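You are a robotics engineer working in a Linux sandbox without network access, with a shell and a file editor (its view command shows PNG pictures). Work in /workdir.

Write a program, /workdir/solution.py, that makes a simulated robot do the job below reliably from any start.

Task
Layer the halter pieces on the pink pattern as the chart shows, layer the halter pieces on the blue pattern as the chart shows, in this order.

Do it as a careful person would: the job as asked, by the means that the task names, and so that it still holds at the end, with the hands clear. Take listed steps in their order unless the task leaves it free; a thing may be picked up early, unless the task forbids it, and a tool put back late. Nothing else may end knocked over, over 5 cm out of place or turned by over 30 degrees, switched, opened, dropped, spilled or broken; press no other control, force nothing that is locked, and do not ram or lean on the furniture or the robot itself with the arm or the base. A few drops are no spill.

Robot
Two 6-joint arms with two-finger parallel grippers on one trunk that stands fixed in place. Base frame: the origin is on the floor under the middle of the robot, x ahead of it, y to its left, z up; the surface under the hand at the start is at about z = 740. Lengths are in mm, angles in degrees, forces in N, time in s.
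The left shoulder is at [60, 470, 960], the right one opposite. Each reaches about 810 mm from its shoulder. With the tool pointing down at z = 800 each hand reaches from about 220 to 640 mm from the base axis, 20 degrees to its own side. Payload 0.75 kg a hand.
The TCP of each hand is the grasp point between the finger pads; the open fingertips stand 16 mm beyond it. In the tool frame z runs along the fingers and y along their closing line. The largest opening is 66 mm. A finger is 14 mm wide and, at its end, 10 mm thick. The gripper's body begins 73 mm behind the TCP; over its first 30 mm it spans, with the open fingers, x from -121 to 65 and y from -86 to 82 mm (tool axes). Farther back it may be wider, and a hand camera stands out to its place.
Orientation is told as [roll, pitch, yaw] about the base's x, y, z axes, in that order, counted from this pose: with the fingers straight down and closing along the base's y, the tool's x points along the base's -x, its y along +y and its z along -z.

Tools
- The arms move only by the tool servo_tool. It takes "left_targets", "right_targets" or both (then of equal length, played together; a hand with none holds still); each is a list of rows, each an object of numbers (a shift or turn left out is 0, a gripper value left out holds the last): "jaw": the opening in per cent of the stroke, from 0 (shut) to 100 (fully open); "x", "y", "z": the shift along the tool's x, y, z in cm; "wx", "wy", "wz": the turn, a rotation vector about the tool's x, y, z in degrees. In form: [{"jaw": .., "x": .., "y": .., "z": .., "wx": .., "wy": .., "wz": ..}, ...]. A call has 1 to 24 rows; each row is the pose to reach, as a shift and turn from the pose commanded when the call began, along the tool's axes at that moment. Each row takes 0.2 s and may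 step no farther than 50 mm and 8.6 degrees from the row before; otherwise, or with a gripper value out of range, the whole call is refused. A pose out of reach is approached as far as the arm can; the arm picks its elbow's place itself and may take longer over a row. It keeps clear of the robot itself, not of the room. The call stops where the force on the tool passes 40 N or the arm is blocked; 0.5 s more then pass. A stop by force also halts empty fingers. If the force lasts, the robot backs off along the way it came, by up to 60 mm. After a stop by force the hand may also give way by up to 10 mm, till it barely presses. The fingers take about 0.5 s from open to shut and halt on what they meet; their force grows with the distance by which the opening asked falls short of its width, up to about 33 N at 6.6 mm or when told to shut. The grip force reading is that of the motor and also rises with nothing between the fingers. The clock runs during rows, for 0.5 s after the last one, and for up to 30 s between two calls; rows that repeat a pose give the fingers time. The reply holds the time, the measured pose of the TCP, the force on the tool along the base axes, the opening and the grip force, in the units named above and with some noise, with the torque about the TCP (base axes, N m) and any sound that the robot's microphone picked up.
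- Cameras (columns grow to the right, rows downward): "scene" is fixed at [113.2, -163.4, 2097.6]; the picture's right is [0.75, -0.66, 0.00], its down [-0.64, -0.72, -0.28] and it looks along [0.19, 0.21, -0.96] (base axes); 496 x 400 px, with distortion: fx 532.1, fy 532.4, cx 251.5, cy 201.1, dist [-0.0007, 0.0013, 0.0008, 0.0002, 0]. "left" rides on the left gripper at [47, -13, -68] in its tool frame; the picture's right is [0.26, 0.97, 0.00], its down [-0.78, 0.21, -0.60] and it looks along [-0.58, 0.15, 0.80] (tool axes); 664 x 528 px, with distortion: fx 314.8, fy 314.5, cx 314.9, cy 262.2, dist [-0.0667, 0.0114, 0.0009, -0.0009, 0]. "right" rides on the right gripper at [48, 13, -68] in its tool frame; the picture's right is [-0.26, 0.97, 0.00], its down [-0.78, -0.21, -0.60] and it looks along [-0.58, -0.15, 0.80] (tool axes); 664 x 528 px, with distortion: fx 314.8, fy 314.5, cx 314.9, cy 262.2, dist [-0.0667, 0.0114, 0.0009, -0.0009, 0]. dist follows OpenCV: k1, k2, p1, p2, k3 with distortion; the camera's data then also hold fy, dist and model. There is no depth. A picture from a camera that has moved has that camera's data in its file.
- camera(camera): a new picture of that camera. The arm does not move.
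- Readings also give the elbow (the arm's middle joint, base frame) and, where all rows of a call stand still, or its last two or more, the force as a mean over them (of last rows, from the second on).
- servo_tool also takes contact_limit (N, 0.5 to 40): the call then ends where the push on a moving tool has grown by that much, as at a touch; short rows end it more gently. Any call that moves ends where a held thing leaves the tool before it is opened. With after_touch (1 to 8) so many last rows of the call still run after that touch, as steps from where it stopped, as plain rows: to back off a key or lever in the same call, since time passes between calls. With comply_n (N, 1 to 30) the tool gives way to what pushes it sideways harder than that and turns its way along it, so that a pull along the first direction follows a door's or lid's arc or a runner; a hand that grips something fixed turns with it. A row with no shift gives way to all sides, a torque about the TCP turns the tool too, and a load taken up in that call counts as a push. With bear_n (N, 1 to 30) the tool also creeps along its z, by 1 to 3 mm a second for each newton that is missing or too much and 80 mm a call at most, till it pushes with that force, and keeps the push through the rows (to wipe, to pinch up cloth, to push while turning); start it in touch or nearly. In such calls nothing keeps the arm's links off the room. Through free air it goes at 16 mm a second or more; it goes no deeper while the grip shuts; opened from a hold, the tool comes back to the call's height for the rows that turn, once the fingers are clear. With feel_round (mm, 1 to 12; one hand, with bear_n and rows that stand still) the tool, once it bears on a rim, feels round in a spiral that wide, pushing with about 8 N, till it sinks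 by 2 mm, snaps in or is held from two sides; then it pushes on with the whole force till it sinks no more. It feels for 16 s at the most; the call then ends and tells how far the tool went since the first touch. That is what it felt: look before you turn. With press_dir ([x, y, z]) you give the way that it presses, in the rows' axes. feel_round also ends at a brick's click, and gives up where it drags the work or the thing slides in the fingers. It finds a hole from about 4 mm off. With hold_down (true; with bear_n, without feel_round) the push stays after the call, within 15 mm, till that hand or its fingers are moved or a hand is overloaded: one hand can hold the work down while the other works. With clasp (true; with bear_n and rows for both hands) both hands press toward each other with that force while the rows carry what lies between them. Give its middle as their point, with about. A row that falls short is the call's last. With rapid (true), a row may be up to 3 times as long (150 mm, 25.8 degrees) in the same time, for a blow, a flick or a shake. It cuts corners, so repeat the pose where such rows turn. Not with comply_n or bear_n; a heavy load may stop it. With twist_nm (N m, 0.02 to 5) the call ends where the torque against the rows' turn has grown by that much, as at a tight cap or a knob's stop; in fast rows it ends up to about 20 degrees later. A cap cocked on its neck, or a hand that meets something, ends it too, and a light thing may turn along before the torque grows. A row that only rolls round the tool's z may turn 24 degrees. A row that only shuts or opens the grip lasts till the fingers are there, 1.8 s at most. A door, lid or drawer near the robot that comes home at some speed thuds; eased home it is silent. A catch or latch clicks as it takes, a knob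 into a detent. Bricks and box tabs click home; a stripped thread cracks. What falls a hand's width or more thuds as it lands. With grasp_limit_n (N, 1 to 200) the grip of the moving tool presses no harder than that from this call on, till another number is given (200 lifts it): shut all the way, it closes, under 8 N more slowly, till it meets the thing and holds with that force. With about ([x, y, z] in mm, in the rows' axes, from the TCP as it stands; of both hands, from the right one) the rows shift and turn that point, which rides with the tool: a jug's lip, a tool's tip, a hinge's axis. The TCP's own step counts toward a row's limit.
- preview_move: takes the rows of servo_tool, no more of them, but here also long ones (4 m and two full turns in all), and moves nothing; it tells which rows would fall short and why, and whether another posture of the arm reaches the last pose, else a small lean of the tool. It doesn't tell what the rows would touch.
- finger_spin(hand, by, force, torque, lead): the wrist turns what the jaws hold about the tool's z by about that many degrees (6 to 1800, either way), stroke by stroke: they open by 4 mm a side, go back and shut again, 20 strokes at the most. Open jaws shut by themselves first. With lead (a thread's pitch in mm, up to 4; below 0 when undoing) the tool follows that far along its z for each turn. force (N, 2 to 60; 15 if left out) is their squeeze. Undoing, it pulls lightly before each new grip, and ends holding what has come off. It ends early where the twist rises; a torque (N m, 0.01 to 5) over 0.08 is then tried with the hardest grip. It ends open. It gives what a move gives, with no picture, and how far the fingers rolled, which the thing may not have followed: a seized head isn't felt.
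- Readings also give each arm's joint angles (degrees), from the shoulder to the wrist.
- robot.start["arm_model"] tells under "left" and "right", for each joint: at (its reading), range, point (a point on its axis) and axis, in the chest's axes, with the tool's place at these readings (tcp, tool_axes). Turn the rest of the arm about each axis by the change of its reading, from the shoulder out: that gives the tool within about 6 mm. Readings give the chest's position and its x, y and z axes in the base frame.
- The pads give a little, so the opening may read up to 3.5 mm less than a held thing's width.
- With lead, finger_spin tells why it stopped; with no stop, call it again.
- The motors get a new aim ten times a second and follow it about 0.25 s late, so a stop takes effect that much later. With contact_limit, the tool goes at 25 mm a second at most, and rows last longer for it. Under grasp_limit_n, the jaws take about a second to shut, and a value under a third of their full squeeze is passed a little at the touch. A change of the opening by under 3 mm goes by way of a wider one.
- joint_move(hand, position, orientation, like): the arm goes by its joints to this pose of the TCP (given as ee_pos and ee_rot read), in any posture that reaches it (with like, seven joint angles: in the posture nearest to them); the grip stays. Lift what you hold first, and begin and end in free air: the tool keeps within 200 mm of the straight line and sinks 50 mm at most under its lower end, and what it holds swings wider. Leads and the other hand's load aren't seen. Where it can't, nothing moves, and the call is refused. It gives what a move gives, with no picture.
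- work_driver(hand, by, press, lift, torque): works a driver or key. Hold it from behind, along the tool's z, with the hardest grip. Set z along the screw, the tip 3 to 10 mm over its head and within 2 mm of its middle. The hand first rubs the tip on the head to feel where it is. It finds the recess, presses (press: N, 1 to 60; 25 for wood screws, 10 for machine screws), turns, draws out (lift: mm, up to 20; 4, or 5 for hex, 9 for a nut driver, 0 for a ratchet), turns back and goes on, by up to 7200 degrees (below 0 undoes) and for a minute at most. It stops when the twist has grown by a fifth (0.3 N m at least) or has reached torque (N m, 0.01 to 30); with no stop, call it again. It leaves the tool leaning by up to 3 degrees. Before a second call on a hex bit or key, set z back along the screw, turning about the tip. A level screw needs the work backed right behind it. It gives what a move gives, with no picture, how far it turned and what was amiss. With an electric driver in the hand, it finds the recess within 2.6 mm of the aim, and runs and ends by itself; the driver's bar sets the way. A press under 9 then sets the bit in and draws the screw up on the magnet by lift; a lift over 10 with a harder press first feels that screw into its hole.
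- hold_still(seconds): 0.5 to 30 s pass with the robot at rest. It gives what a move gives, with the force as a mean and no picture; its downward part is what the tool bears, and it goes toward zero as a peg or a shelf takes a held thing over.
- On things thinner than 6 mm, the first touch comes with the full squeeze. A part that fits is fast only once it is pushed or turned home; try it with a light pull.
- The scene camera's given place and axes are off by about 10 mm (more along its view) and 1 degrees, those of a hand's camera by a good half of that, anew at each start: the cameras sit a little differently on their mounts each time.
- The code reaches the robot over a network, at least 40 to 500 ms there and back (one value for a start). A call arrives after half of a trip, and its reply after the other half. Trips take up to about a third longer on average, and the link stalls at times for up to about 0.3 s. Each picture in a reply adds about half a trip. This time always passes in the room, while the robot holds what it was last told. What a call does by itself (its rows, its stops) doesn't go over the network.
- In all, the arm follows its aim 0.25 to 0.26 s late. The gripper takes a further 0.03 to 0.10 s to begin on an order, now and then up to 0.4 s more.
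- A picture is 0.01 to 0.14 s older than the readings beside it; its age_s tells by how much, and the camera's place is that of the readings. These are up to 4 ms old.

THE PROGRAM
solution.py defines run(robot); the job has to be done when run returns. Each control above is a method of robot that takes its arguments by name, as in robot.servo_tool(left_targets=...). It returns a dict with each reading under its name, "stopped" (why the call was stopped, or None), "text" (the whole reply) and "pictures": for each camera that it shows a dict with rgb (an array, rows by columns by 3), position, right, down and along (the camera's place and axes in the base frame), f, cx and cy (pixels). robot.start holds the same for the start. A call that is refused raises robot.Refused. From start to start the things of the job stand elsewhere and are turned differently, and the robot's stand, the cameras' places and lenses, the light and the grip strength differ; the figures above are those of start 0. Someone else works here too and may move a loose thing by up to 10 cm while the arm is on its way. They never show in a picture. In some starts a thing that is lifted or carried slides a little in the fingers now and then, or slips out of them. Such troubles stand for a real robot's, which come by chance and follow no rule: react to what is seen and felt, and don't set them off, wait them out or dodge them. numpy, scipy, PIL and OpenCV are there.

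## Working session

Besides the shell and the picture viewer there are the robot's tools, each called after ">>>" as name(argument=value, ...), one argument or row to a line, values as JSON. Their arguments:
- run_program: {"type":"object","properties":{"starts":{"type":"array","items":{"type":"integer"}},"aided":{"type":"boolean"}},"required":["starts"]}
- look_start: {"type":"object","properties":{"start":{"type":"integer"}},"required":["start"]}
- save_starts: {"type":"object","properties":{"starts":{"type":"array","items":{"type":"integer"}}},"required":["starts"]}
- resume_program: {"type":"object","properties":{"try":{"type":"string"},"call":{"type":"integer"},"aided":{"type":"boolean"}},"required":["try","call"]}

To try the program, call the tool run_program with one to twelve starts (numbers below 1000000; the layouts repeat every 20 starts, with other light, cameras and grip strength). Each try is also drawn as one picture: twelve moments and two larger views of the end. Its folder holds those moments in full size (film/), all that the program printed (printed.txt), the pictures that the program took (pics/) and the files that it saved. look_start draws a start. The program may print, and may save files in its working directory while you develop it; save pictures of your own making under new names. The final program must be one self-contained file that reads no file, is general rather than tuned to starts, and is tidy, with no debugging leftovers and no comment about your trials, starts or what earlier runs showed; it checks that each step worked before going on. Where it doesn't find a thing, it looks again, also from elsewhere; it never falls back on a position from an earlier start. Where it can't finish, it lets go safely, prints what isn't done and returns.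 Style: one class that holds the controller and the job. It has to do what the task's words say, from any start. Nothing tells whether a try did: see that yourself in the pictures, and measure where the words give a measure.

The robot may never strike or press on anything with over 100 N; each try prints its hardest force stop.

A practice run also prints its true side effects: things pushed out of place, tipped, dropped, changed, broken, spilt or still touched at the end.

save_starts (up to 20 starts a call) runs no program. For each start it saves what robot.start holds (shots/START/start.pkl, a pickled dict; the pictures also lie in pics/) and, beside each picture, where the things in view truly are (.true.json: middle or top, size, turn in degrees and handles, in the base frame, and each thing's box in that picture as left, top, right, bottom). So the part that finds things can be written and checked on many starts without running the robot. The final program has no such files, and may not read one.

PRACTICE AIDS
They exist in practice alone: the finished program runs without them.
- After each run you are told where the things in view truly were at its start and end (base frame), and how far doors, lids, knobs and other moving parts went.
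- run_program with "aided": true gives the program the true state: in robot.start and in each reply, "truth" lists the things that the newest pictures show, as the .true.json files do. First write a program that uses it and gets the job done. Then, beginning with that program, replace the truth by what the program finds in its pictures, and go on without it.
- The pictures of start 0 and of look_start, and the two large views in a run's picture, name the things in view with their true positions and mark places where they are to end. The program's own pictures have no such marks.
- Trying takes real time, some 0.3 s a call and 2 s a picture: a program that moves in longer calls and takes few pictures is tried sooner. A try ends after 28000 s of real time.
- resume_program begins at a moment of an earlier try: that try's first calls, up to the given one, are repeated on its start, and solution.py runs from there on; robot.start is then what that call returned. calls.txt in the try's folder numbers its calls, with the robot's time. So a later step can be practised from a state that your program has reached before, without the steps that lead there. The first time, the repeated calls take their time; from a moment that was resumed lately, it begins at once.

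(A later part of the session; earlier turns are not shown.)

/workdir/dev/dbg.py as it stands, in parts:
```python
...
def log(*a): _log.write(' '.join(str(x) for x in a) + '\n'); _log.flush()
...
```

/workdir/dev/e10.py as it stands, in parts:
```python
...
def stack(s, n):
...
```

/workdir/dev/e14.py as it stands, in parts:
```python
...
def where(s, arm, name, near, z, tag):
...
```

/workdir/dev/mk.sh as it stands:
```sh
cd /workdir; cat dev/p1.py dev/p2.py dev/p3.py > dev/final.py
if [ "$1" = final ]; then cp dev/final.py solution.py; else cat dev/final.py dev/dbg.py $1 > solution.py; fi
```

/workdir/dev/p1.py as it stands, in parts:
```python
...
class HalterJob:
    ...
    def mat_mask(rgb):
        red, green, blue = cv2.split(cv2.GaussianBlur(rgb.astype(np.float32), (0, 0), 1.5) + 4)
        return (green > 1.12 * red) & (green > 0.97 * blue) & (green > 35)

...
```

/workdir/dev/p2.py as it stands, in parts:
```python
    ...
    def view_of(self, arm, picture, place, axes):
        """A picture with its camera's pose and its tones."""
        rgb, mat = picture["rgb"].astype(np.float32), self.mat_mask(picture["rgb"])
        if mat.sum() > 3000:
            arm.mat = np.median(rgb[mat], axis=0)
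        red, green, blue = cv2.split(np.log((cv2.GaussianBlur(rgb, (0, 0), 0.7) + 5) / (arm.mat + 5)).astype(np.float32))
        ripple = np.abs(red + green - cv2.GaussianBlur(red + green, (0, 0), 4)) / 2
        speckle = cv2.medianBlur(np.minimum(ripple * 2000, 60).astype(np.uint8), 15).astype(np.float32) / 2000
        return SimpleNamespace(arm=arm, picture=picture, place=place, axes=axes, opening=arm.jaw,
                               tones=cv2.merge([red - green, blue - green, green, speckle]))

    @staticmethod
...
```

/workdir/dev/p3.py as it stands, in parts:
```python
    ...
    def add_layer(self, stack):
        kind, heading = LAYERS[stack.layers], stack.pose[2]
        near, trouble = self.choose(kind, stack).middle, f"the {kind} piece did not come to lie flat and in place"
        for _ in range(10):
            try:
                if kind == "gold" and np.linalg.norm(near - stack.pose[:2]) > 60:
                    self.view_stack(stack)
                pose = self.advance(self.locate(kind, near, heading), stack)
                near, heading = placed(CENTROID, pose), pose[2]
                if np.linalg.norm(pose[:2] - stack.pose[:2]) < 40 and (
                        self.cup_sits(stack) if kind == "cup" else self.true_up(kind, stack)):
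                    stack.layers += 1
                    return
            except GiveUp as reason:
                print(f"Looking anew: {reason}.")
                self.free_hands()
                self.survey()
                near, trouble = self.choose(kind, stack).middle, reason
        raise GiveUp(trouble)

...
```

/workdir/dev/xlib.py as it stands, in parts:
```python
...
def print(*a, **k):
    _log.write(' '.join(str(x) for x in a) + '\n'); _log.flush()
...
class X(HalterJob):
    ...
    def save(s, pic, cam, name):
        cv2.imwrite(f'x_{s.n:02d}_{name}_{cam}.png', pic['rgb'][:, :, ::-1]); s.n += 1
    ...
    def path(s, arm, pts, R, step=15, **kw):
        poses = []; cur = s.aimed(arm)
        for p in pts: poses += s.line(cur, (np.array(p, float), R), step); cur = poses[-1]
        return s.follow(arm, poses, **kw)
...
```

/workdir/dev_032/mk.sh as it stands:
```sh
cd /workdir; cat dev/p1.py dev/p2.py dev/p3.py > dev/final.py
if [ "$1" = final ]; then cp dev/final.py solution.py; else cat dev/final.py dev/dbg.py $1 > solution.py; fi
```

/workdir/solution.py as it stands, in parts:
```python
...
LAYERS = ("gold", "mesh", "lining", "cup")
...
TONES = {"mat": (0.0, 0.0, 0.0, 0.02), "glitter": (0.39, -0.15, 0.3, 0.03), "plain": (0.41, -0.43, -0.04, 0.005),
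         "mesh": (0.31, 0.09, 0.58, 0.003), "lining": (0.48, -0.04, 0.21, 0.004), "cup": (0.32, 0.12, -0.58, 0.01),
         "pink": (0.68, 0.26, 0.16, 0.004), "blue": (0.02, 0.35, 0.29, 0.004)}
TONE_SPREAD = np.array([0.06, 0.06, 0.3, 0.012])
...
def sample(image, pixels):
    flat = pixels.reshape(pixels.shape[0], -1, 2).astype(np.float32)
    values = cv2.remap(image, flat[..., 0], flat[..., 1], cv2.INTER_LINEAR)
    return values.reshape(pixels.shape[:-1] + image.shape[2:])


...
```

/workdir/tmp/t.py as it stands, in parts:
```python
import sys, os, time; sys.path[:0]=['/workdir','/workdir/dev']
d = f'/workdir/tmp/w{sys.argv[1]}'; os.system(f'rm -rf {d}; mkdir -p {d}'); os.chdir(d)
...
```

```bash
cd /workdir; python - <<'E'
import sys,glob,numpy as np
sys.path.insert(0,'/workdir'); import solution as S
from PIL import Image
for s in sorted(int(p.split('/')[-1]) for p in glob.glob('shots/*') if p.split('/')[-1].isdigit()):
    o=[]
    for c in ('left','right'):
        rgb=np.array(Image.open(f'shots/{s}/pics/000_{c}.png').convert('RGB')); m=S.HalterJob.mat_mask(rgb)
        o.append(f"{np.median(rgb[m],axis=0).astype(int)} clip {(rgb[...,0]>252).mean():.3f}")
    print(s,*o)
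ims=[Image.open(f'shots/{s}/pics/000_{c}.png').convert('RGB') for s in (100,115) for c in ('left','right')]
o=Image.new('RGB',(1328,1056))
for k,i in enumerate(ims):o.paste(i,(664*(k%2),528*(k//2)))
o.save('tmp/s100.png')
E
awk '$2>1150 && $2<1255' runs/045_start100/calls.txt | awk '{printf "%s %s %s | ", $1,$2,substr($4,1,5)}'; echo; grep -n "TONES\|TONE_SPREAD" dev/p[123].py | cut -c1-170; grep -n "def travel" -B22 -A30 dev/p1.py; cat dev/dbg.py | head -70
```

```text
0 [103 128 113] clip 0.032 [ 79 119 112] clip 0.000
1 [ 85 108  91] clip 0.007 [71 98 85] clip 0.000
2 [69 88 70] clip 0.000 [ 89 112  87] clip 0.000
3 [ 90 120 105] clip 0.000 [ 88 120 108] clip 0.000
4 [105 141 126] clip 0.032 [ 86 117 107] clip 0.000
5 [ 98 131 118] clip 0.000 [ 93 124 112] clip 0.001
6 [77 97 80] clip 0.000 [ 77 100  85] clip 0.000
7 [113 147 127] clip 0.034 [101 132 115] clip 0.001
8 [ 87 111  93] clip 0.004 [ 87 117 102] clip 0.024
9 [ 96 123 107] clip 0.000 [ 89 114  98] clip 0.000
10 [ 87 126 120] clip 0.000 [ 98 127 115] clip 0.000
11 [69 90 74] clip 0.000 [68 89 72] clip 0.000
12 [ 84 112  95] clip 0.000 [ 90 119 101] clip 0.000
13 [ 97 134 120] clip 0.000 [ 87 119 104] clip 0.000
14 [ 96 128 114] clip 0.000 [ 77 104  92] clip 0.000
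15 [101 133 118] clip 0.038 [ 77 103  90] clip 0.000
16 [101 133 120] clip 0.000 [110 135 114] clip 0.038
17 [68 93 86] clip 0.000 [ 80 109 100] clip 0.000
18 [70 91 73] clip 0.000 [76 98 79] clip 0.000
19 [72 95 84] clip 0.000 [71 95 83] clip 0.000
42 [100 128 110] clip 0.000 [78 92 72] clip 0.000
100 [ 82 109  92] clip 0.000 [ 92 110  87] clip 0.127
106 [141 178 155] clip 0.200 [109 143 126] clip 0.000
109 [114 143 121] clip 0.000 [103 132 113] clip 0.000
115 [ 93 122 105] clip 0.000 [71 96 83] clip 0.000
120 [70 91 73] clip 0.000 [66 86 71] clip 0.000
121 [ 97 127 112] clip 0.000 [ 97 130 117] clip 0.000
122 [ 86 112  96] clip 0.000 [ 73 104  95] clip 0.000
123 [ 87 115  97] clip 0.000 [ 82 109  93] clip 0.000
124 [74 97 84] clip 0.000 [ 80 105  92] clip 0.000
125 [103 130 112] clip 0.150 [78 99 85] clip 0.000
126 [100 133 118] clip 0.009 [ 87 112  95] clip 0.000
127 [ 78 105  87] clip 0.000 [ 79 108  92] clip 0.000
128 [ 92 118 100] clip 0.000 [73 90 73] clip 0.000
664 1152.9 servo | 665 1153.0 camer | 666 1156.0 servo | 667 1156.0 camer | 668 1159.0 servo | 669 1159.0 camer | 670 1163.2 servo | 671 1164.2 servo | 672 1165.0 servo | 673 1166.6 servo | 674 1170.4 servo | 675 1170.5 camer | 676 1173.7 servo | 677 1173.8 camer | 678 1176.8 servo | 679 1176.9 camer | 680 1180.0 servo | 681 1180.0 camer | 682 1183.0 servo | 683 1183.1 camer | 684 1185.3 servo | 685 1189.1 servo | 686 1189.2 camer | 687 1192.4 servo | 688 1192.5 camer | 689 1195.5 servo | 690 1195.6 camer | 691 1198.7 servo | 692 1198.8 camer | 693 1201.7 servo | 694 1201.8 camer | 695 1206.2 servo | 696 1207.2 servo | 697 1208.8 servo | 698 1212.7 servo | 699 1212.8 camer | 700 1215.9 servo | 701 1215.9 camer | 702 1219.2 servo | 703 1219.2 camer | 704 1222.3 servo | 705 1222.4 camer | 706 1225.6 servo |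 707 1225.7 camer | 708 1228.1 servo | 709 1231.9 servo | 710 1232.0 camer | 711 1235.3 servo | 712 1235.4 camer | 713 1238.6 servo | 714 1238.7 camer | 715 1241.9 servo | 716 1242.0 camer | 717 1245.0 servo | 718 1245.1 camer | 719 1249.6 servo | 720 1250.7 servo | 721 1251.4 servo | 722 1253.0 servo | 
dev/p1.py:65:TONES = {"mat": (0.0, 0.0, 0.0, 0.02), "glitter": (0.39, -0.15, 0.3, 0.03), "plain": (0.41, -0.43, -0.04, 0.005),
dev/p1.py:68:TONE_SPREAD = np.array([0.06, 0.06, 0.3, 0.012])
dev/p2.py:32:        distance = np.linalg.norm((tones[..., None, :] - list(TONES.values())) / TONE_SPREAD, axis=-1)
dev/p2.py:42:        return np.isin(self.plan, [list(TONES).index(tone) for tone in tones])
dev/p2.py:77:            tones = (sample(view.tones, pixels)[..., :3] - TONES[face][:3]) / (1.6 * TONE_SPREAD[:3])
dev/p2.py:148:        colours = np.array(list(TONES.values()))[:, :3]
dev/p2.py:149:        distance = np.linalg.norm((sample(view.tones, pixels)[..., None, :3] - colours) / TONE_SPREAD[:3], axis=-1)
dev/p2.py:150:        labels = ndimage.label(ndimage.binary_opening(clear & (distance.argmin(-1) == list(TONES).index(face))))[0]
dev/p3.py:111:        arm.load, self.plan[thing.blob] = thing.kind, list(TONES).index("mat")
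dev/p3.py:292:        gain = (2.0 * (tones == list(TONES).index(stack.colour)) - (tones == list(TONES).index("mat"))) * (worth > 0.3)
373-            self.send(arm, [(*self.led(arm), arm.jaw)] * 2)
374-            self.learn_friction(arm)
375-
376-    @staticmethod
377-    def outward(arm, point):
378-        """The distance and the bearing of a point from an arm's shoulder, seen from above."""
379-        x, y = np.asarray(point)[:2] - arm.points[1, :2]
380-        return np.hypot(x, y), np.arctan2(y, x)
381-
382-    def leaned(self, arm, place, yaw=0.0, pitch=0.0, roll=0.0):
383-        """The tool's axes, leaned as far as the reach demands, or the other way as far as keeps the wrist bent."""
384-        axes = rotation([roll, 0, 0]) @ tool_axes(yaw, pitch)
385-        hinge = np.cross(UP, unit((arm.points[1] - place) * [1, 1, 0]))
386-        for _ in range(55):
387-            wrist = place - WRIST * axes[:, 2] - arm.points[1]
388-            stretch, radial = np.linalg.norm(wrist), unit(wrist[:2])
389-            forearm = np.arcsin(wrist[2] / stretch) - np.arccos(min(stretch, REACH) / (2 * LINK))
390-            if stretch < REACH and forearm - np.arctan2(axes[2, 2], axes[:2, 2] @ radial) > np.radians(7):
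391-                return axes
392-            axes = rotation(hinge * np.radians(1 if stretch >= REACH else -1)) @ axes
393-        raise GiveUp(f"the {arm.name} hand cannot reach {np.round(place)}")
394-
395:    def travel(self, arm, *stops, step=30.0, **options):
396-        """Goes through stops of (x, y, z, yaw, pitch, roll); angles left out are 0."""
397-        way = np.r_[self.aimed(arm)[0], arm.turn][None]
398-        for stop in stops:
399-            stop = np.r_[stop, np.zeros(6 - len(stop))]
400-            count = int(max(np.linalg.norm((stop - way[-1])[:3]) / step, np.abs(stop - way[-1])[3:].max() / 0.12)) + 1
401-            way = np.vstack([way, np.linspace(way[-1], stop, count + 1)[1:]])
402-        for _ in range(2):
403-            stopped = self.follow(arm, [(row[:3], self.leaned(arm, row[:3], *row[3:])) for row in way[1:]], **options)
404-            reached = np.linalg.norm(way[:-1, :3] - self.tip_pose(arm)[0], axis=1).argmin() if stopped else -1
405-            arm.turn, way = way[reached, 3:], way[reached:]
406-            if arm.load and self.state[arm.name + "_opening"] < 0.6:
407-                raise Dropped(f"the {arm.load} piece slipped from the fingers")
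408-            if not stopped:
409-                return
410-        raise GiveUp(f"the {arm.name} hand was stopped: {stopped[:90]}")
411-
412-    def cross(self, arm, stop, **options):
413-        """Rises first, and goes to a stop over everything on the table."""
414-        place = self.aimed(arm)[0]
415-        rise = [np.r_[max(place[0], STAND_X + 60), place[1], 860, arm.turn]] if place[2] < 850 else []
416-        self.travel(arm, *rise, stop, **options)
417-
418-    def park(self, arm):
419-        if np.linalg.norm(self.aimed(arm)[0] - PARKING * [1, arm.side, 1]) > 5:
420-            self.cross(arm, PARKING * [1, arm.side, 1], step=45, rest=0)
421-
422-    def unwind(self, arm):
423-        """Takes an arm that finds no straight way out of its posture to its parking place by the joints."""
424-        place = PARKING * [1, arm.side, 1]
425-        self.note(self.robot.joint_move(hand=arm.name, position=place.tolist(), orientation=[0, 0, 0],


# ======== development layer
import pickle, time, traceback
np.set_printoptions(precision=1, suppress=True, linewidth=170)
_log = open('log.txt', 'w')
def log(*a): _log.write(' '.join(str(x) for x in a) + '\n'); _log.flush()
PAL = np.array([[60,120,60],[0,215,255],[0,128,128],[255,255,255],[150,190,240],[40,40,40],[200,100,255],[255,150,60],[128,0,128]], np.uint8)
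class Spy:
    def __init__(s, robot): s.r = robot; s.start = robot.start; s.truth = robot.start.get('truth'); s.Refused = robot.Refused
    def camera(s, **k):
        r = s.r.camera(**k); s.truth = r.get('truth'); return r
    def __getattr__(s, n): return getattr(s.r, n)
deg = lambda a: round(float(np.degrees(a)), 1)
LIMIT = 1300; KEEP_ON = False; CHOICES = {}
class Dbg(HalterJob):
    n = 0; cur = None; lands = 0
    def t(s): return int(s.state['time_s'])
    def keep(s, view, tag, **more):
        s.n += 1; cv2.imwrite(f'x_{s.n:03d}_{tag}_{view.arm.name}.png', view.picture['rgb'][:, :, ::-1])
        pic = {k: v for k, v in view.picture.items() if k != 'rgb'}
        pickle.dump(dict(pic=pic, place=view.place, axes=view.axes, hand=view.arm.name, shift=view.arm.expected[21:], truth=s.robot.truth, stacks={k: vars(v).copy() for k, v in s.stacks.items()}, **more), open(f'x_{s.n:03d}_{tag}_{view.arm.name}.pkl', 'wb'))
    def plan_pic(s, tag): s.n += 1; cv2.imwrite(f'p_{s.n:03d}_{tag}.png', PAL[s.plan][::-1, ::-1]); np.save(f'p_{s.n:03d}_{tag}.npy', s.plan.astype(np.int8))
    def true(s, name, near):
        ts = [x for x in s.robot.truth or [] if name in x['name']]
        return min(ts, key=lambda x: np.linalg.norm(np.array(x['centre'][:2]) - near)) if ts else None
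    def send(s, arm, poses, **o):
        r = super().send(arm, poses, **o)
        if 'out of reach' in s.state['text']: log('  SHORT', s.state['text'].split('out of reach')[1].split('\n')[0][35:200])
        if r: log('  STOP', arm.name, s.t(), r[:130], s.tip_pose(arm)[0])
        return r
    def grip(s, arm, opening, **o):
        super().grip(arm, opening, **o); s.gs = getattr(s, 'gs', 0) + bool(s.state['stopped'])
        if s.state['stopped'] and 'passed its limit at 40' not in s.state['stopped']: log('  GRIPSTOP', s.state['stopped'][:120])
    def survey(s, first=False):
        super().survey(first); s.plan_pic('survey')
        log('survey', s.t(), [len(a.sightings) for a in s.arms.values()], [a.expected[15:17] for a in s.arms.values()], ' '.join(f"{k[:4]}{len(s.loose(k))}" for k in SIZES))
    def look_at(s, *a, **k): s.cur = super().look_at(*a, **k); return s.cur
    def locate(s, kind, near, heading=0.0, arm=None):
        n0 = s.t()
        if n0 > LIMIT: raise TimeoutError
        try: t = super().locate(kind, near, heading, arm)
        finally: s.keep(s.cur, 'see' + kind)
        log(f' see {t.face} {s.cur.arm.name[0]} {t.pose[:2]} {deg(t.pose[2])} fit {t.fit:.2f} top {(s.true(kind, t.middle) or {}).get('top_z', 0):.0f} t{n0} pic {s.n}'); return t
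    def pinch(s, arm, thing, *a, **k):
        s.gs = 0; s.lands = 0; s.closes = []
        try: h = super().pinch(arm, thing, *a, **k)
        except GiveUp: log('  nopinch', *s.closes, s.state[arm.name + '_opening']); raise
        log(f"  pinch {arm.name[0]} {h.at[:1] - APEX[0]*SIZES[thing.kind]} h {h.height:.1f} pitch {deg(h.pitch)} skew {deg(wrap(h.skew, np.pi))} o {s.state[arm.name + '_opening']} lands {s.lands} stops {s.gs}", *s.closes); return h
    def close_on(s, arm, point, axes, *a):
        super().close_on(arm, point, axes, *a); s.closes.append(f"{(s.tip_pose(arm)[0][:2] - point) @ axes[:2, 0]:+.1f}/{s.state[arm.name + '_opening']}")
    def land(s, *a): s.lands += 1; super().land(*a)
    def next_tow(s, piece, stack):
        t = super().next_tow(piece, stack); s.plan_pic('lane'); tr = t.track
        log('  tow', 'home' if t.home else 'flip' if t.flip else 'shift', t.arm.name[0], 'corner', t.corner, 'facing', t.facing, 'bend', deg(tr[-1][2] - tr[0][2]), 'cost', round(t.cost), 'to', t.result[:2], deg(wrap(t.result[2]))); return t
    def choice(s, name, value):
        if not hasattr(s, 'rng'): s.rng = np.random.default_rng(int(s.robot.start['pictures']['left']['rgb'].sum()))
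        vs = CHOICES.get(name, [value]); v = vs[s.rng.integers(len(vs))]; len(vs) > 1 and log('  choice', name, v); return v
    def look_down(s, arm, thing, corner, floor):
        try: return super().look_down(arm, thing, corner, floor)
        finally:
            f = s.last; tip = SIZES[thing.kind] * TIPS[corner]; s.keep(s.lastview, 'there'); d = within(placed(tip, f.pose), joined(thing.corners[corner].pose, CORNERS[corner])) - SIZES[thing.kind] * APEX
            if np.linalg.norm(d) > 3 or f.fit < 0.8: log(f"  there {d} f {f.fit:.2f} {f.filled:.2f}")
    def unwind(s, arm): log('  UNWIND'); super().unwind(arm)
    def unroll(s, piece, corner): log('  UNROLL', corner); super().unroll(piece, corner)
    def fit_held(s, view, face, stack, guess, lift):
        f = super().fit_held(view, face, stack, guess, lift)
        a, g = within([placed(AXLE, f.pose), placed([70, 0], f.pose)], stack.pose); text = f"{a[0] + 45:.0f}/{a[1]:+.1f}/{g[1]:+.0f} f{f.fit*100:.0f},{f.filled*100:.0f}"
        if view is not s.hv: s.keep(view, 'held' + face, guess=guess, lift=lift, face=face, colour=stack.colour); s.trail.append(text); s.hv, s.hf = view, f.fit
        elif f.fit > s.hf: s.trail[-1] = text + '*'
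```

View /workdir/tmp/s100.png

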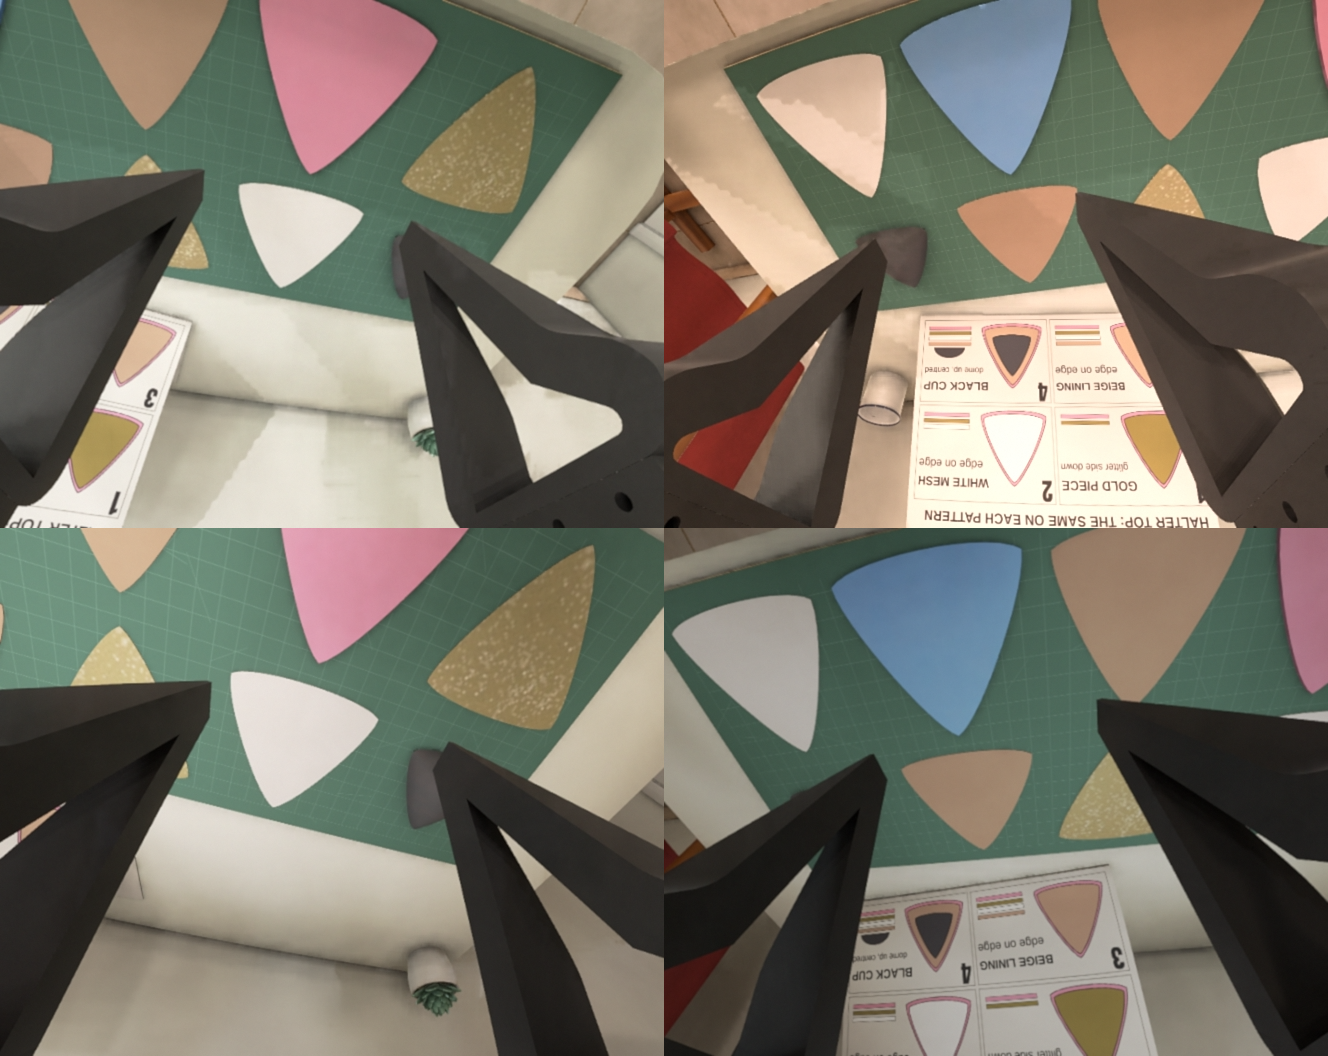

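```bash
cd /workdir; python - <<'E'
import sys; sys.path.insert(0,'/workdir/dev'); from ed import F
f=F('p2.py')
f.sub('''        ripple = np.abs(red + green - cv2.GaussianBlur(red + green, (0, 0), 4)) / 2
''','''        white = np.log(260 / (arm.mat + 5))
        warm, cool = (np.abs(light - cv2.GaussianBlur(light, (0, 0), 4)) for light in ((red + green) / 2, blue))
        ripple = np.where(red > white[0] - 0.02, cool, warm)
''')
f.sub('''opening=arm.jaw,
                               tones=cv2.merge([red - green, blue - green, green, speckle]))
''','''opening=arm.jaw, white=white,
                               tones=cv2.merge([red - green, blue - green, green, speckle]))

    @staticmethod
    def misfit(view, tones, expected):
        """How far tones lie from the expected ones, in spreads. A bright colour is cut off at the picture's white."""
        expected = np.array(expected)
        miss, green = tones - expected, np.minimum(tones[..., 2:3], expected[..., 2:3] + 0.1)
        miss[..., :2] += np.maximum(expected[..., :2] + green - view.white[[0, 2]], 0)
        return miss / TONE_SPREAD
''')
f.sub('np.linalg.norm((tones[..., None, :] - list(TONES.values())) / TONE_SPREAD, axis=-1)','np.linalg.norm(self.misfit(view, tones[..., None, :], list(TONES.values())), axis=-1)')
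f.sub('(sample(view.tones, pixels)[..., :3] - TONES[face][:3]) / (1.6 * TONE_SPREAD[:3])','self.misfit(view, sample(view.tones, pixels), TONES[face])[..., :3] / 1.6')
f.sub('''        colours = np.array(list(TONES.values()))[:, :3]
        distance = np.linalg.norm((sample(view.tones, pixels)[..., None, :3] - colours) / TONE_SPREAD[:3], axis=-1)
''','''        misfits = self.misfit(view, sample(view.tones, pixels)[..., None, :], list(TONES.values()))
        distance = np.linalg.norm(misfits[..., :3], axis=-1)
''')
f.save()
f=F('p3.py')
f.sub('''        for _ in range(10):
            try:
                if kind == "gold" and''','''        collisions = 0
        for _ in range(10):
            try:
                if kind == "gold" and''')
f.sub('''                print(f"Looking anew: {reason}.")
''','''                collisions += "blocked" in str(reason)
                if collisions > 2:
                    raise
                print(f"Looking anew: {reason}.")
''')
f.save()
E
sh dev/mk.sh final; cp solution.py sol_046.py; diff sol_045.py sol_046.py | wc -l
cat > tmp/cmp.py <<'E'
import sys,glob,numpy as np,cv2
sys.path.insert(0,'/workdir'); import sol_045 as A, sol_046 as B
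from types import SimpleNamespace as N
from PIL import Image
PAL=np.array([[60,120,60],[255,215,0],[128,128,0],[255,255,255],[240,190,150],[40,40,40],[255,100,200],[60,150,255]],np.uint8)
rows=[]
for s,c in [(106,'left'),(125,'left'),(100,'right'),(7,'left'),(16,'right'),(0,'left'),(11,'left'),(115,'right')]:
    rgb=np.array(Image.open(f'/workdir/shots/{s}/pics/000_{c}.png').convert('RGB')); out=[]
    for M in (A,B):
        j=M.HalterJob.__new__(M.HalterJob); v=j.view_of(N(mat=None,jaw=66),{'rgb':rgb},None,None); t=cv2.GaussianBlur(v.tones,(0,0),1.5)[:330,:,None,:]
        d=j.misfit(v,t,list(M.TONES.values())) if M is B else (t-list(M.TONES.values()))/M.TONE_SPREAD
        out.append(np.linalg.norm(d,axis=-1).argmin(-1))
    print(s,c,(out[0]!=out[1]).mean().round(4),v.tones.dtype)
    if len(rows)<4: rows.append(np.hstack([rgb[:330],PAL[out[0]],PAL[out[1]]]))
Image.fromarray(np.vstack(rows)).resize((1494,990)).save('/workdir/tmp/cmp.png')
E
python tmp/cmp.py; grep -n "SimpleNamespace(arm=arm, picture\|view.tones" dev/p[13].py | cut -c1-150; nproc
```

```text
39
106 left 0.123 float32
125 left 0.0001 float32
100 right 0.0 float32
7 left 0.0011 float32
16 right 0.0 float32
0 left 0.0 float32
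11 left 0.0 float32
115 right 0.0 float32
2
```

View /workdir/tmp/cmp.png

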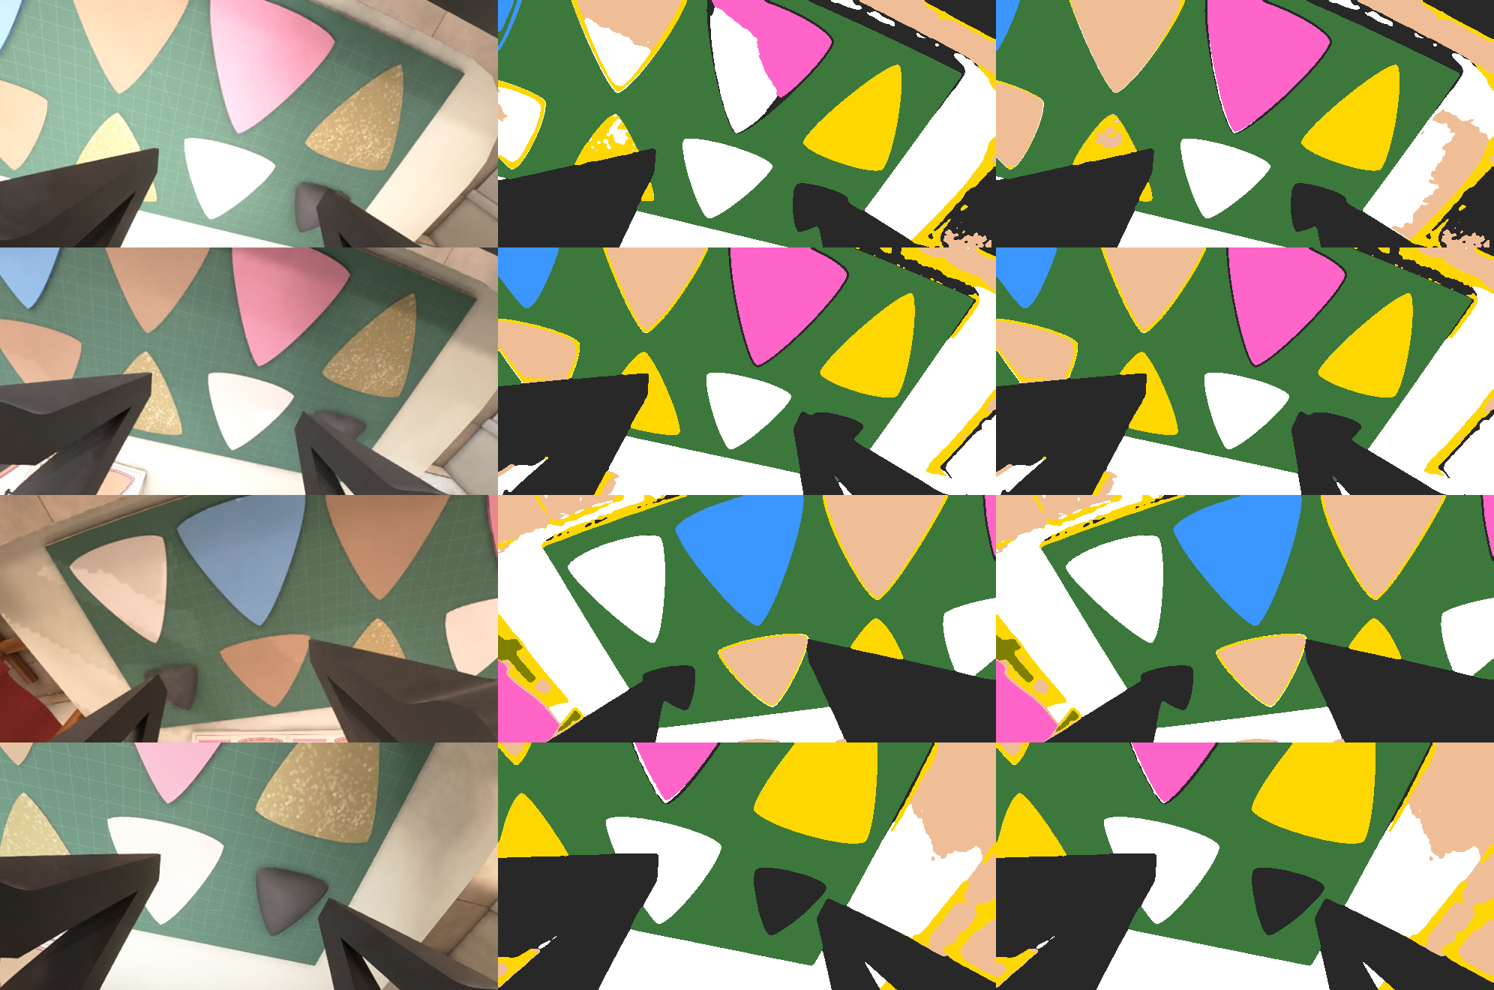

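```bash
cd /workdir; T=$(date -u -d "12:46:00" +%s); cat sol_046.py > solution.py; cat >> solution.py <<E


import time
class Timed(HalterJob):
    began = time.time()
    def note(self, *a, **k):
        r = super().note(*a, **k)
        t = self.state["time_s"]
        if time.time() > $T or (t > 560 and time.time() - self.began < 1.15 * t):
            raise TimeoutError(f"test cut-off at {t} s")
        return r
    def add_layer(self, stack):
        super().add_layer(stack)
        print(stack.colour, LAYERS[stack.layers - 1], "on at", self.state["time_s"], "real", int(time.time() - self.began))


def run(robot):
    Timed(robot).run()
    raise RuntimeError("test build: job returned normally")
E
python -c "import solution"; grep -n "def note" -A8 sol_046.py
```

```text
274:    def note(self, reply):
275-        self.state = reply
276-        for arm in self.arms.values():
277-            seed = np.radians(reply[arm.name + "_joint angles"])[JOINTS]
278-            arm.q = self.solve(arm, *self.read_pose(arm.name), seed, as_read=True)[0]
279-
280-    @staticmethod
281-    def row(command, place, turn, jaw):
282-        tcp, axes = command
```

>>> run_program(
  starts=[106,125,129],
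)

```text
start 106: the program crashed; ended at 599 s after 389 calls; force stops 3, the hardest at 40 N; side effects: none; picture: runs/048_start106/film.png
truly, at the start (base frame, mm): gold piece middle [330.0, 316.0, 750.0]; gold piece middle [505.0, -30.0, 750.0]; mesh piece middle [471.0, 143.0, 750.0]; mesh piece middle [294.0, -376.0, 750.0]; lining piece middle [295.0, -30.0, 750.0]; lining piece middle [470.0, -203.0, 750.0]; triangle cup middle [476.0, 316.0, 763.0]; triangle cup middle [476.0, -376.0, 763.0]; pink pattern middle [312.0, 143.0, 751.0], turned -90.0 degrees; blue pattern middle [312.0, -203.0, 751.0], turned -90.0 degrees; green work board middle [400.0, -30.0, 744.0], turned -90.0 degrees; black thumb nut middle [715.0, -290.0, 1175.0], turned -90.0 degrees; chart middle [738.0, -247.0, 873.0], turned -88.0 degrees
truly, at the end (base frame, mm): gold piece middle [296.0, -200.0, 754.0]; mesh piece middle [295.0, 143.0, 756.0]; mesh piece middle [295.0, -202.0, 756.0]; lining piece middle [295.0, 144.0, 757.0]; lining piece middle [294.0, -204.0, 757.0]; triangle cup middle [297.0, 140.0, 771.0]; triangle cup middle [295.0, -203.0, 771.0]; pink pattern middle [312.0, 143.0, 751.0], turned -90.0 degrees; blue pattern middle [312.0, -203.0, 751.0], turned -90.0 degrees; skirt on a hanger middle [548.0, -775.0, 1092.0], turned -178.0 degrees; black thumb nut middle [715.0, -290.0, 1175.0], turned -90.0 degrees
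pink gold on at 154.9 real 320
pink mesh on at 214.1 real 466
pink lining on at 282.4 real 641
pink cup on at 328.1 real 752
blue gold on at 424.9 real 941
blue mesh on at 489.5 real 1118
blue lining on at 549.4 real 1308
blue cup on at 596.8 real 1441
The pink pattern is layered.
The blue pattern is layered.
Traceback (most recent call last):
  File "solution.py", line 1466, in run
    raise RuntimeError("test build: job returned normally")
RuntimeError: test build: job returned normally

start 125: the program crashed; ended at 686 s after 448 calls; force stops 4, the hardest at 40 N; side effects: none; picture: runs/048_start125/film.png
truly, at the start (base frame, mm): gold piece middle [330.0, 316.0, 750.0]; gold piece middle [505.0, -30.0, 750.0]; mesh piece middle [471.0, 143.0, 750.0]; mesh piece middle [294.0, -376.0, 750.0]; lining piece middle [295.0, -30.0, 750.0]; lining piece middle [470.0, -203.0, 750.0]; triangle cup middle [476.0, 316.0, 763.0]; triangle cup middle [476.0, -376.0, 763.0]; pink pattern middle [312.0, 143.0, 751.0], turned -90.0 degrees; blue pattern middle [312.0, -203.0, 751.0], turned -90.0 degrees; green work board middle [400.0, -30.0, 744.0], turned -90.0 degrees; black thumb nut middle [715.0, -230.0, 1175.0], turned -90.0 degrees; chart middle [746.0, -241.0, 873.0], turned -96.0 degrees
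truly, at the end (base frame, mm): gold piece middle [297.0, -203.0, 754.0]; mesh piece middle [296.0, 146.0, 756.0]; mesh piece middle [296.0, -204.0, 755.0]; lining piece middle [295.0, 144.0, 757.0]; lining piece middle [296.0, -203.0, 757.0]; triangle cup middle [293.0, 144.0, 771.0]; triangle cup middle [295.0, -202.0, 771.0]; pink pattern middle [312.0, 143.0, 751.0], turned -90.0 degrees; blue pattern middle [312.0, -203.0, 751.0], turned -90.0 degrees; skirt on a hanger middle [548.0, -775.0, 1092.0], turned -178.0 degrees
pink gold on at 164.1 real 340
pink mesh on at 227.4 real 496
pink lining on at 297.5 real 671
pink cup on at 345.5 real 779
blue gold on at 502.3 real 1123
blue mesh on at 574.7 real 1350
blue lining on at 634.0 real 1550
blue cup on at 683.0 real 1711
The pink pattern is layered.
The blue pattern is layered.
Traceback (most recent call last):
  File "solution.py", line 1466, in run
    raise RuntimeError("test build: job returned normally")
RuntimeError: test build: job returned normally

start 129: the program crashed; ended at 762 s after 440 calls; force stops 4, the hardest at 40 N; side effects: ht lining is still touched; picture: runs/048_start129/film.png
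truly, at the start (base frame, mm): gold piece middle [329.0, 316.0, 750.0]; gold piece middle [505.0, -30.0, 750.0]; mesh piece middle [471.0, 143.0, 750.0]; mesh piece middle [295.0, -376.0, 750.0]; lining piece middle [295.0, -30.0, 750.0]; lining piece middle [471.0, -203.0, 750.0]; triangle cup middle [476.0, 316.0, 763.0]; triangle cup middle [476.0, -376.0, 763.0]; pink pattern middle [312.0, 143.0, 751.0], turned -90.0 degrees; blue pattern middle [312.0, -203.0, 751.0], turned -90.0 degrees; green work board middle [400.0, -30.0, 744.0], turned -90.0 degrees; black thumb nut middle [715.0, -230.0, 1175.0], turned -90.0 degrees; empty bobbin middle [715.0, 150.0, 1175.0], turned -90.0 degrees; brass thumb nut middle [715.0, 205.0, 1175.0], turned -90.0 degrees; black thumb nut middle [715.0, -290.0, 1175.0], turned -90.0 degrees
truly, at the end (base frame, mm): gold piece middle [294.0, 140.0, 754.0]; gold piece middle [296.0, -198.0, 754.0]; mesh piece middle [294.0, 144.0, 756.0]; mesh piece middle [303.0, -205.0, 756.0]; lining piece middle [296.0, 145.0, 757.0]; lining piece middle [206.0, -200.0, 876.0]; triangle cup middle [296.0, 139.0, 771.0]; triangle cup middle [476.0, -376.0, 763.0]; pink pattern middle [312.0, 143.0, 751.0], turned -90.0 degrees; blue pattern middle [312.0, -203.0, 751.0], turned -90.0 degrees; green work board middle [400.0, -30.0, 744.0], turned -90.0 degrees; spool cap middle [715.0, 315.0, 1175.0], turned -90.0 degrees
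pink gold on at 169.4 real 345
pink mesh on at 230.9 real 495
pink lining on at 301.9 real 677
pink cup on at 352.9 real 788
blue gold on at 456.4 real 1000
blue mesh on at 521.3 real 1183
Looking anew: the lining piece did not come to lie flat.
Traceback (most recent call last):
  File "solution.py", line 1465, in run
    Timed(robot).run()
    ~~~~~~~~~~~~~~~~^^
  File "solution.py", line 1427, in run
    self.add_layer(stack)
    ~~~~~~~~~~~~~~^^^^^^^
  File "solution.py", line 1460, in add_layer
    super().add_layer(stack)
    ~~~~~~~~~~~~~~~~~^^^^^^^
  File "solution.py", line 1388, in add_layer
    pose = self.advance(self.locate(kind, near, heading), stack)
  File "solution.py", line 1377, in advance
    (self.set_cup if piece.kind == "cup" else self.lay)(arm, piece, stack)
    ~~~~~~~~~~~~~~~~~~~~~~~~~~~~~~~~~~~~~~~~~~~~~~~~~~~^^^^^^^^^^^^^^^^^^^
  File "solution.py", line 1232, in lay
    found = self.steer(arm, hold, piece.face, stack, self.draw_in(arm, hold, stack, aside))
                                                     ~~~~~~~~~~~~^^^^^^^^^^^^^^^^^^^^^^^^^
  File "solution.py", line 1179, in draw_in
    self.travel(arm, on_axis(STAND_X + 90, CARRY_Z), on_axis(STAND_X + 75, STAND_Z + 94), step=20, rest=0)
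    ~~~~~~~~~~~^^^^^^^^^^^^^^^^^^^^^^^^^^^^^^^^^^^^^^^^^^^^^^^^^^^^^^^^^^^^^^^^^^^^^^^^^^^^^^^^^^^^^^^^^^^
  File "solution.py", line 403, in travel
    stopped = self.follow(arm, [(row[:3], self.leaned(arm, row[:3], *row[3:])) for row in way[1:]], **options)
  File "solution.py", line 335, in follow
    stopped = self.send(arm, rows + rows[-1:] * rest, **options)
  File "solution.py", line 298, in send
    self.note(self.robot.servo_tool(**{arm.name + "_targets": targets}, **options))
    ~~~~~~~~~^^^^^^^^^^^^^^^^^^^^^^^^^^^^^^^^^^^^^^^^^^^^^^^^^^^^^^^^^^^^^^^^^^^^^^
  File "solution.py", line 1457, in note
    raise TimeoutError(f"test cut-off at {t} s")
TimeoutError: test cut-off at 762.1 s
```

```bash
cd /workdir; cp sol_046.py solution.py; for d in runs/046_*; do echo == $d; cat $d/printed.txt | cut -c1-200 | tail -22; done
```

```text
== runs/046_*cat: 'runs/046_*/printed.txt': No such file or directory
```

```bash
cd /workdir; cmp solution.py sol_046.py && python -c "import solution" && grep -c "Timed\|import time" solution.py; python -c "
from PIL import Image
o=Image.new('RGB',(1280,800))
for k,s in enumerate((106,125)): o.paste(Image.open(f'runs/048_start{s}/film.png').crop((0,600,1280,1000)),(0,400*k))
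o.save('tmp/end.png')"
```

```text
0
```

View /workdir/tmp/end.png

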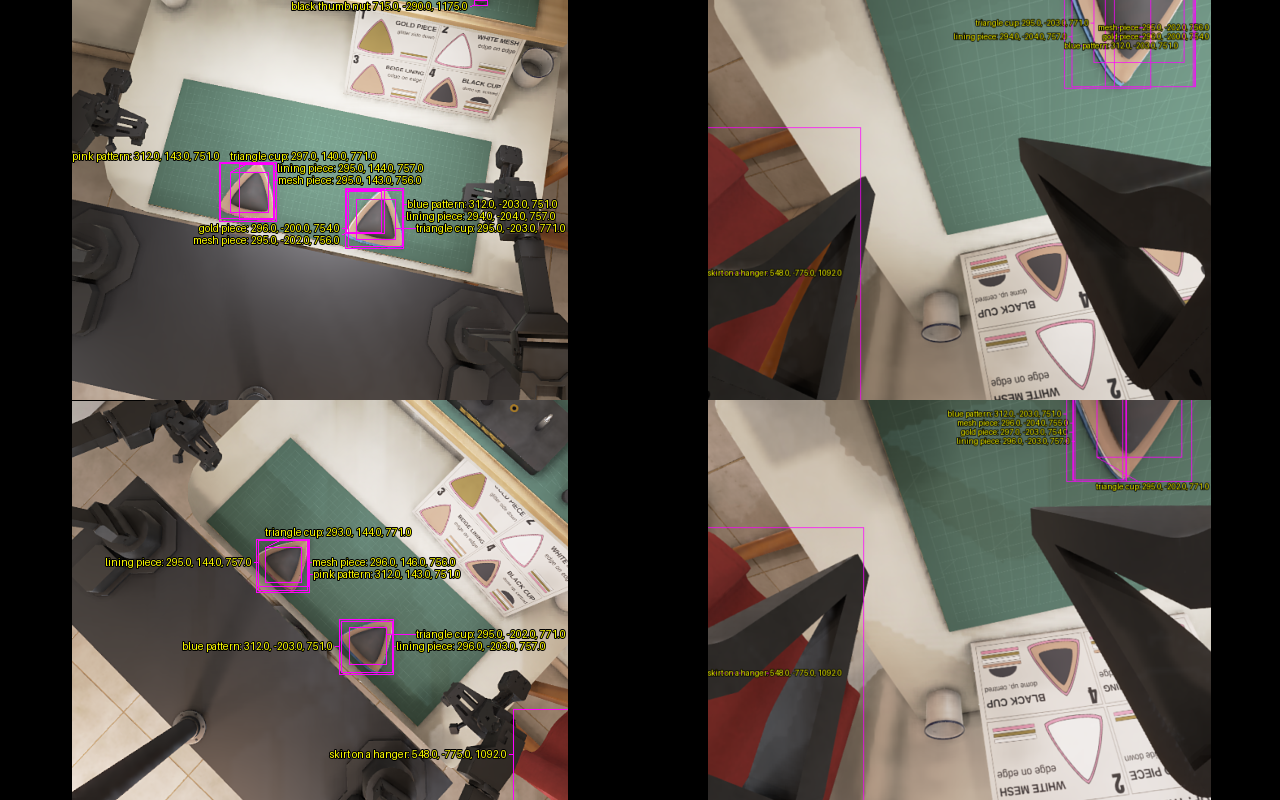

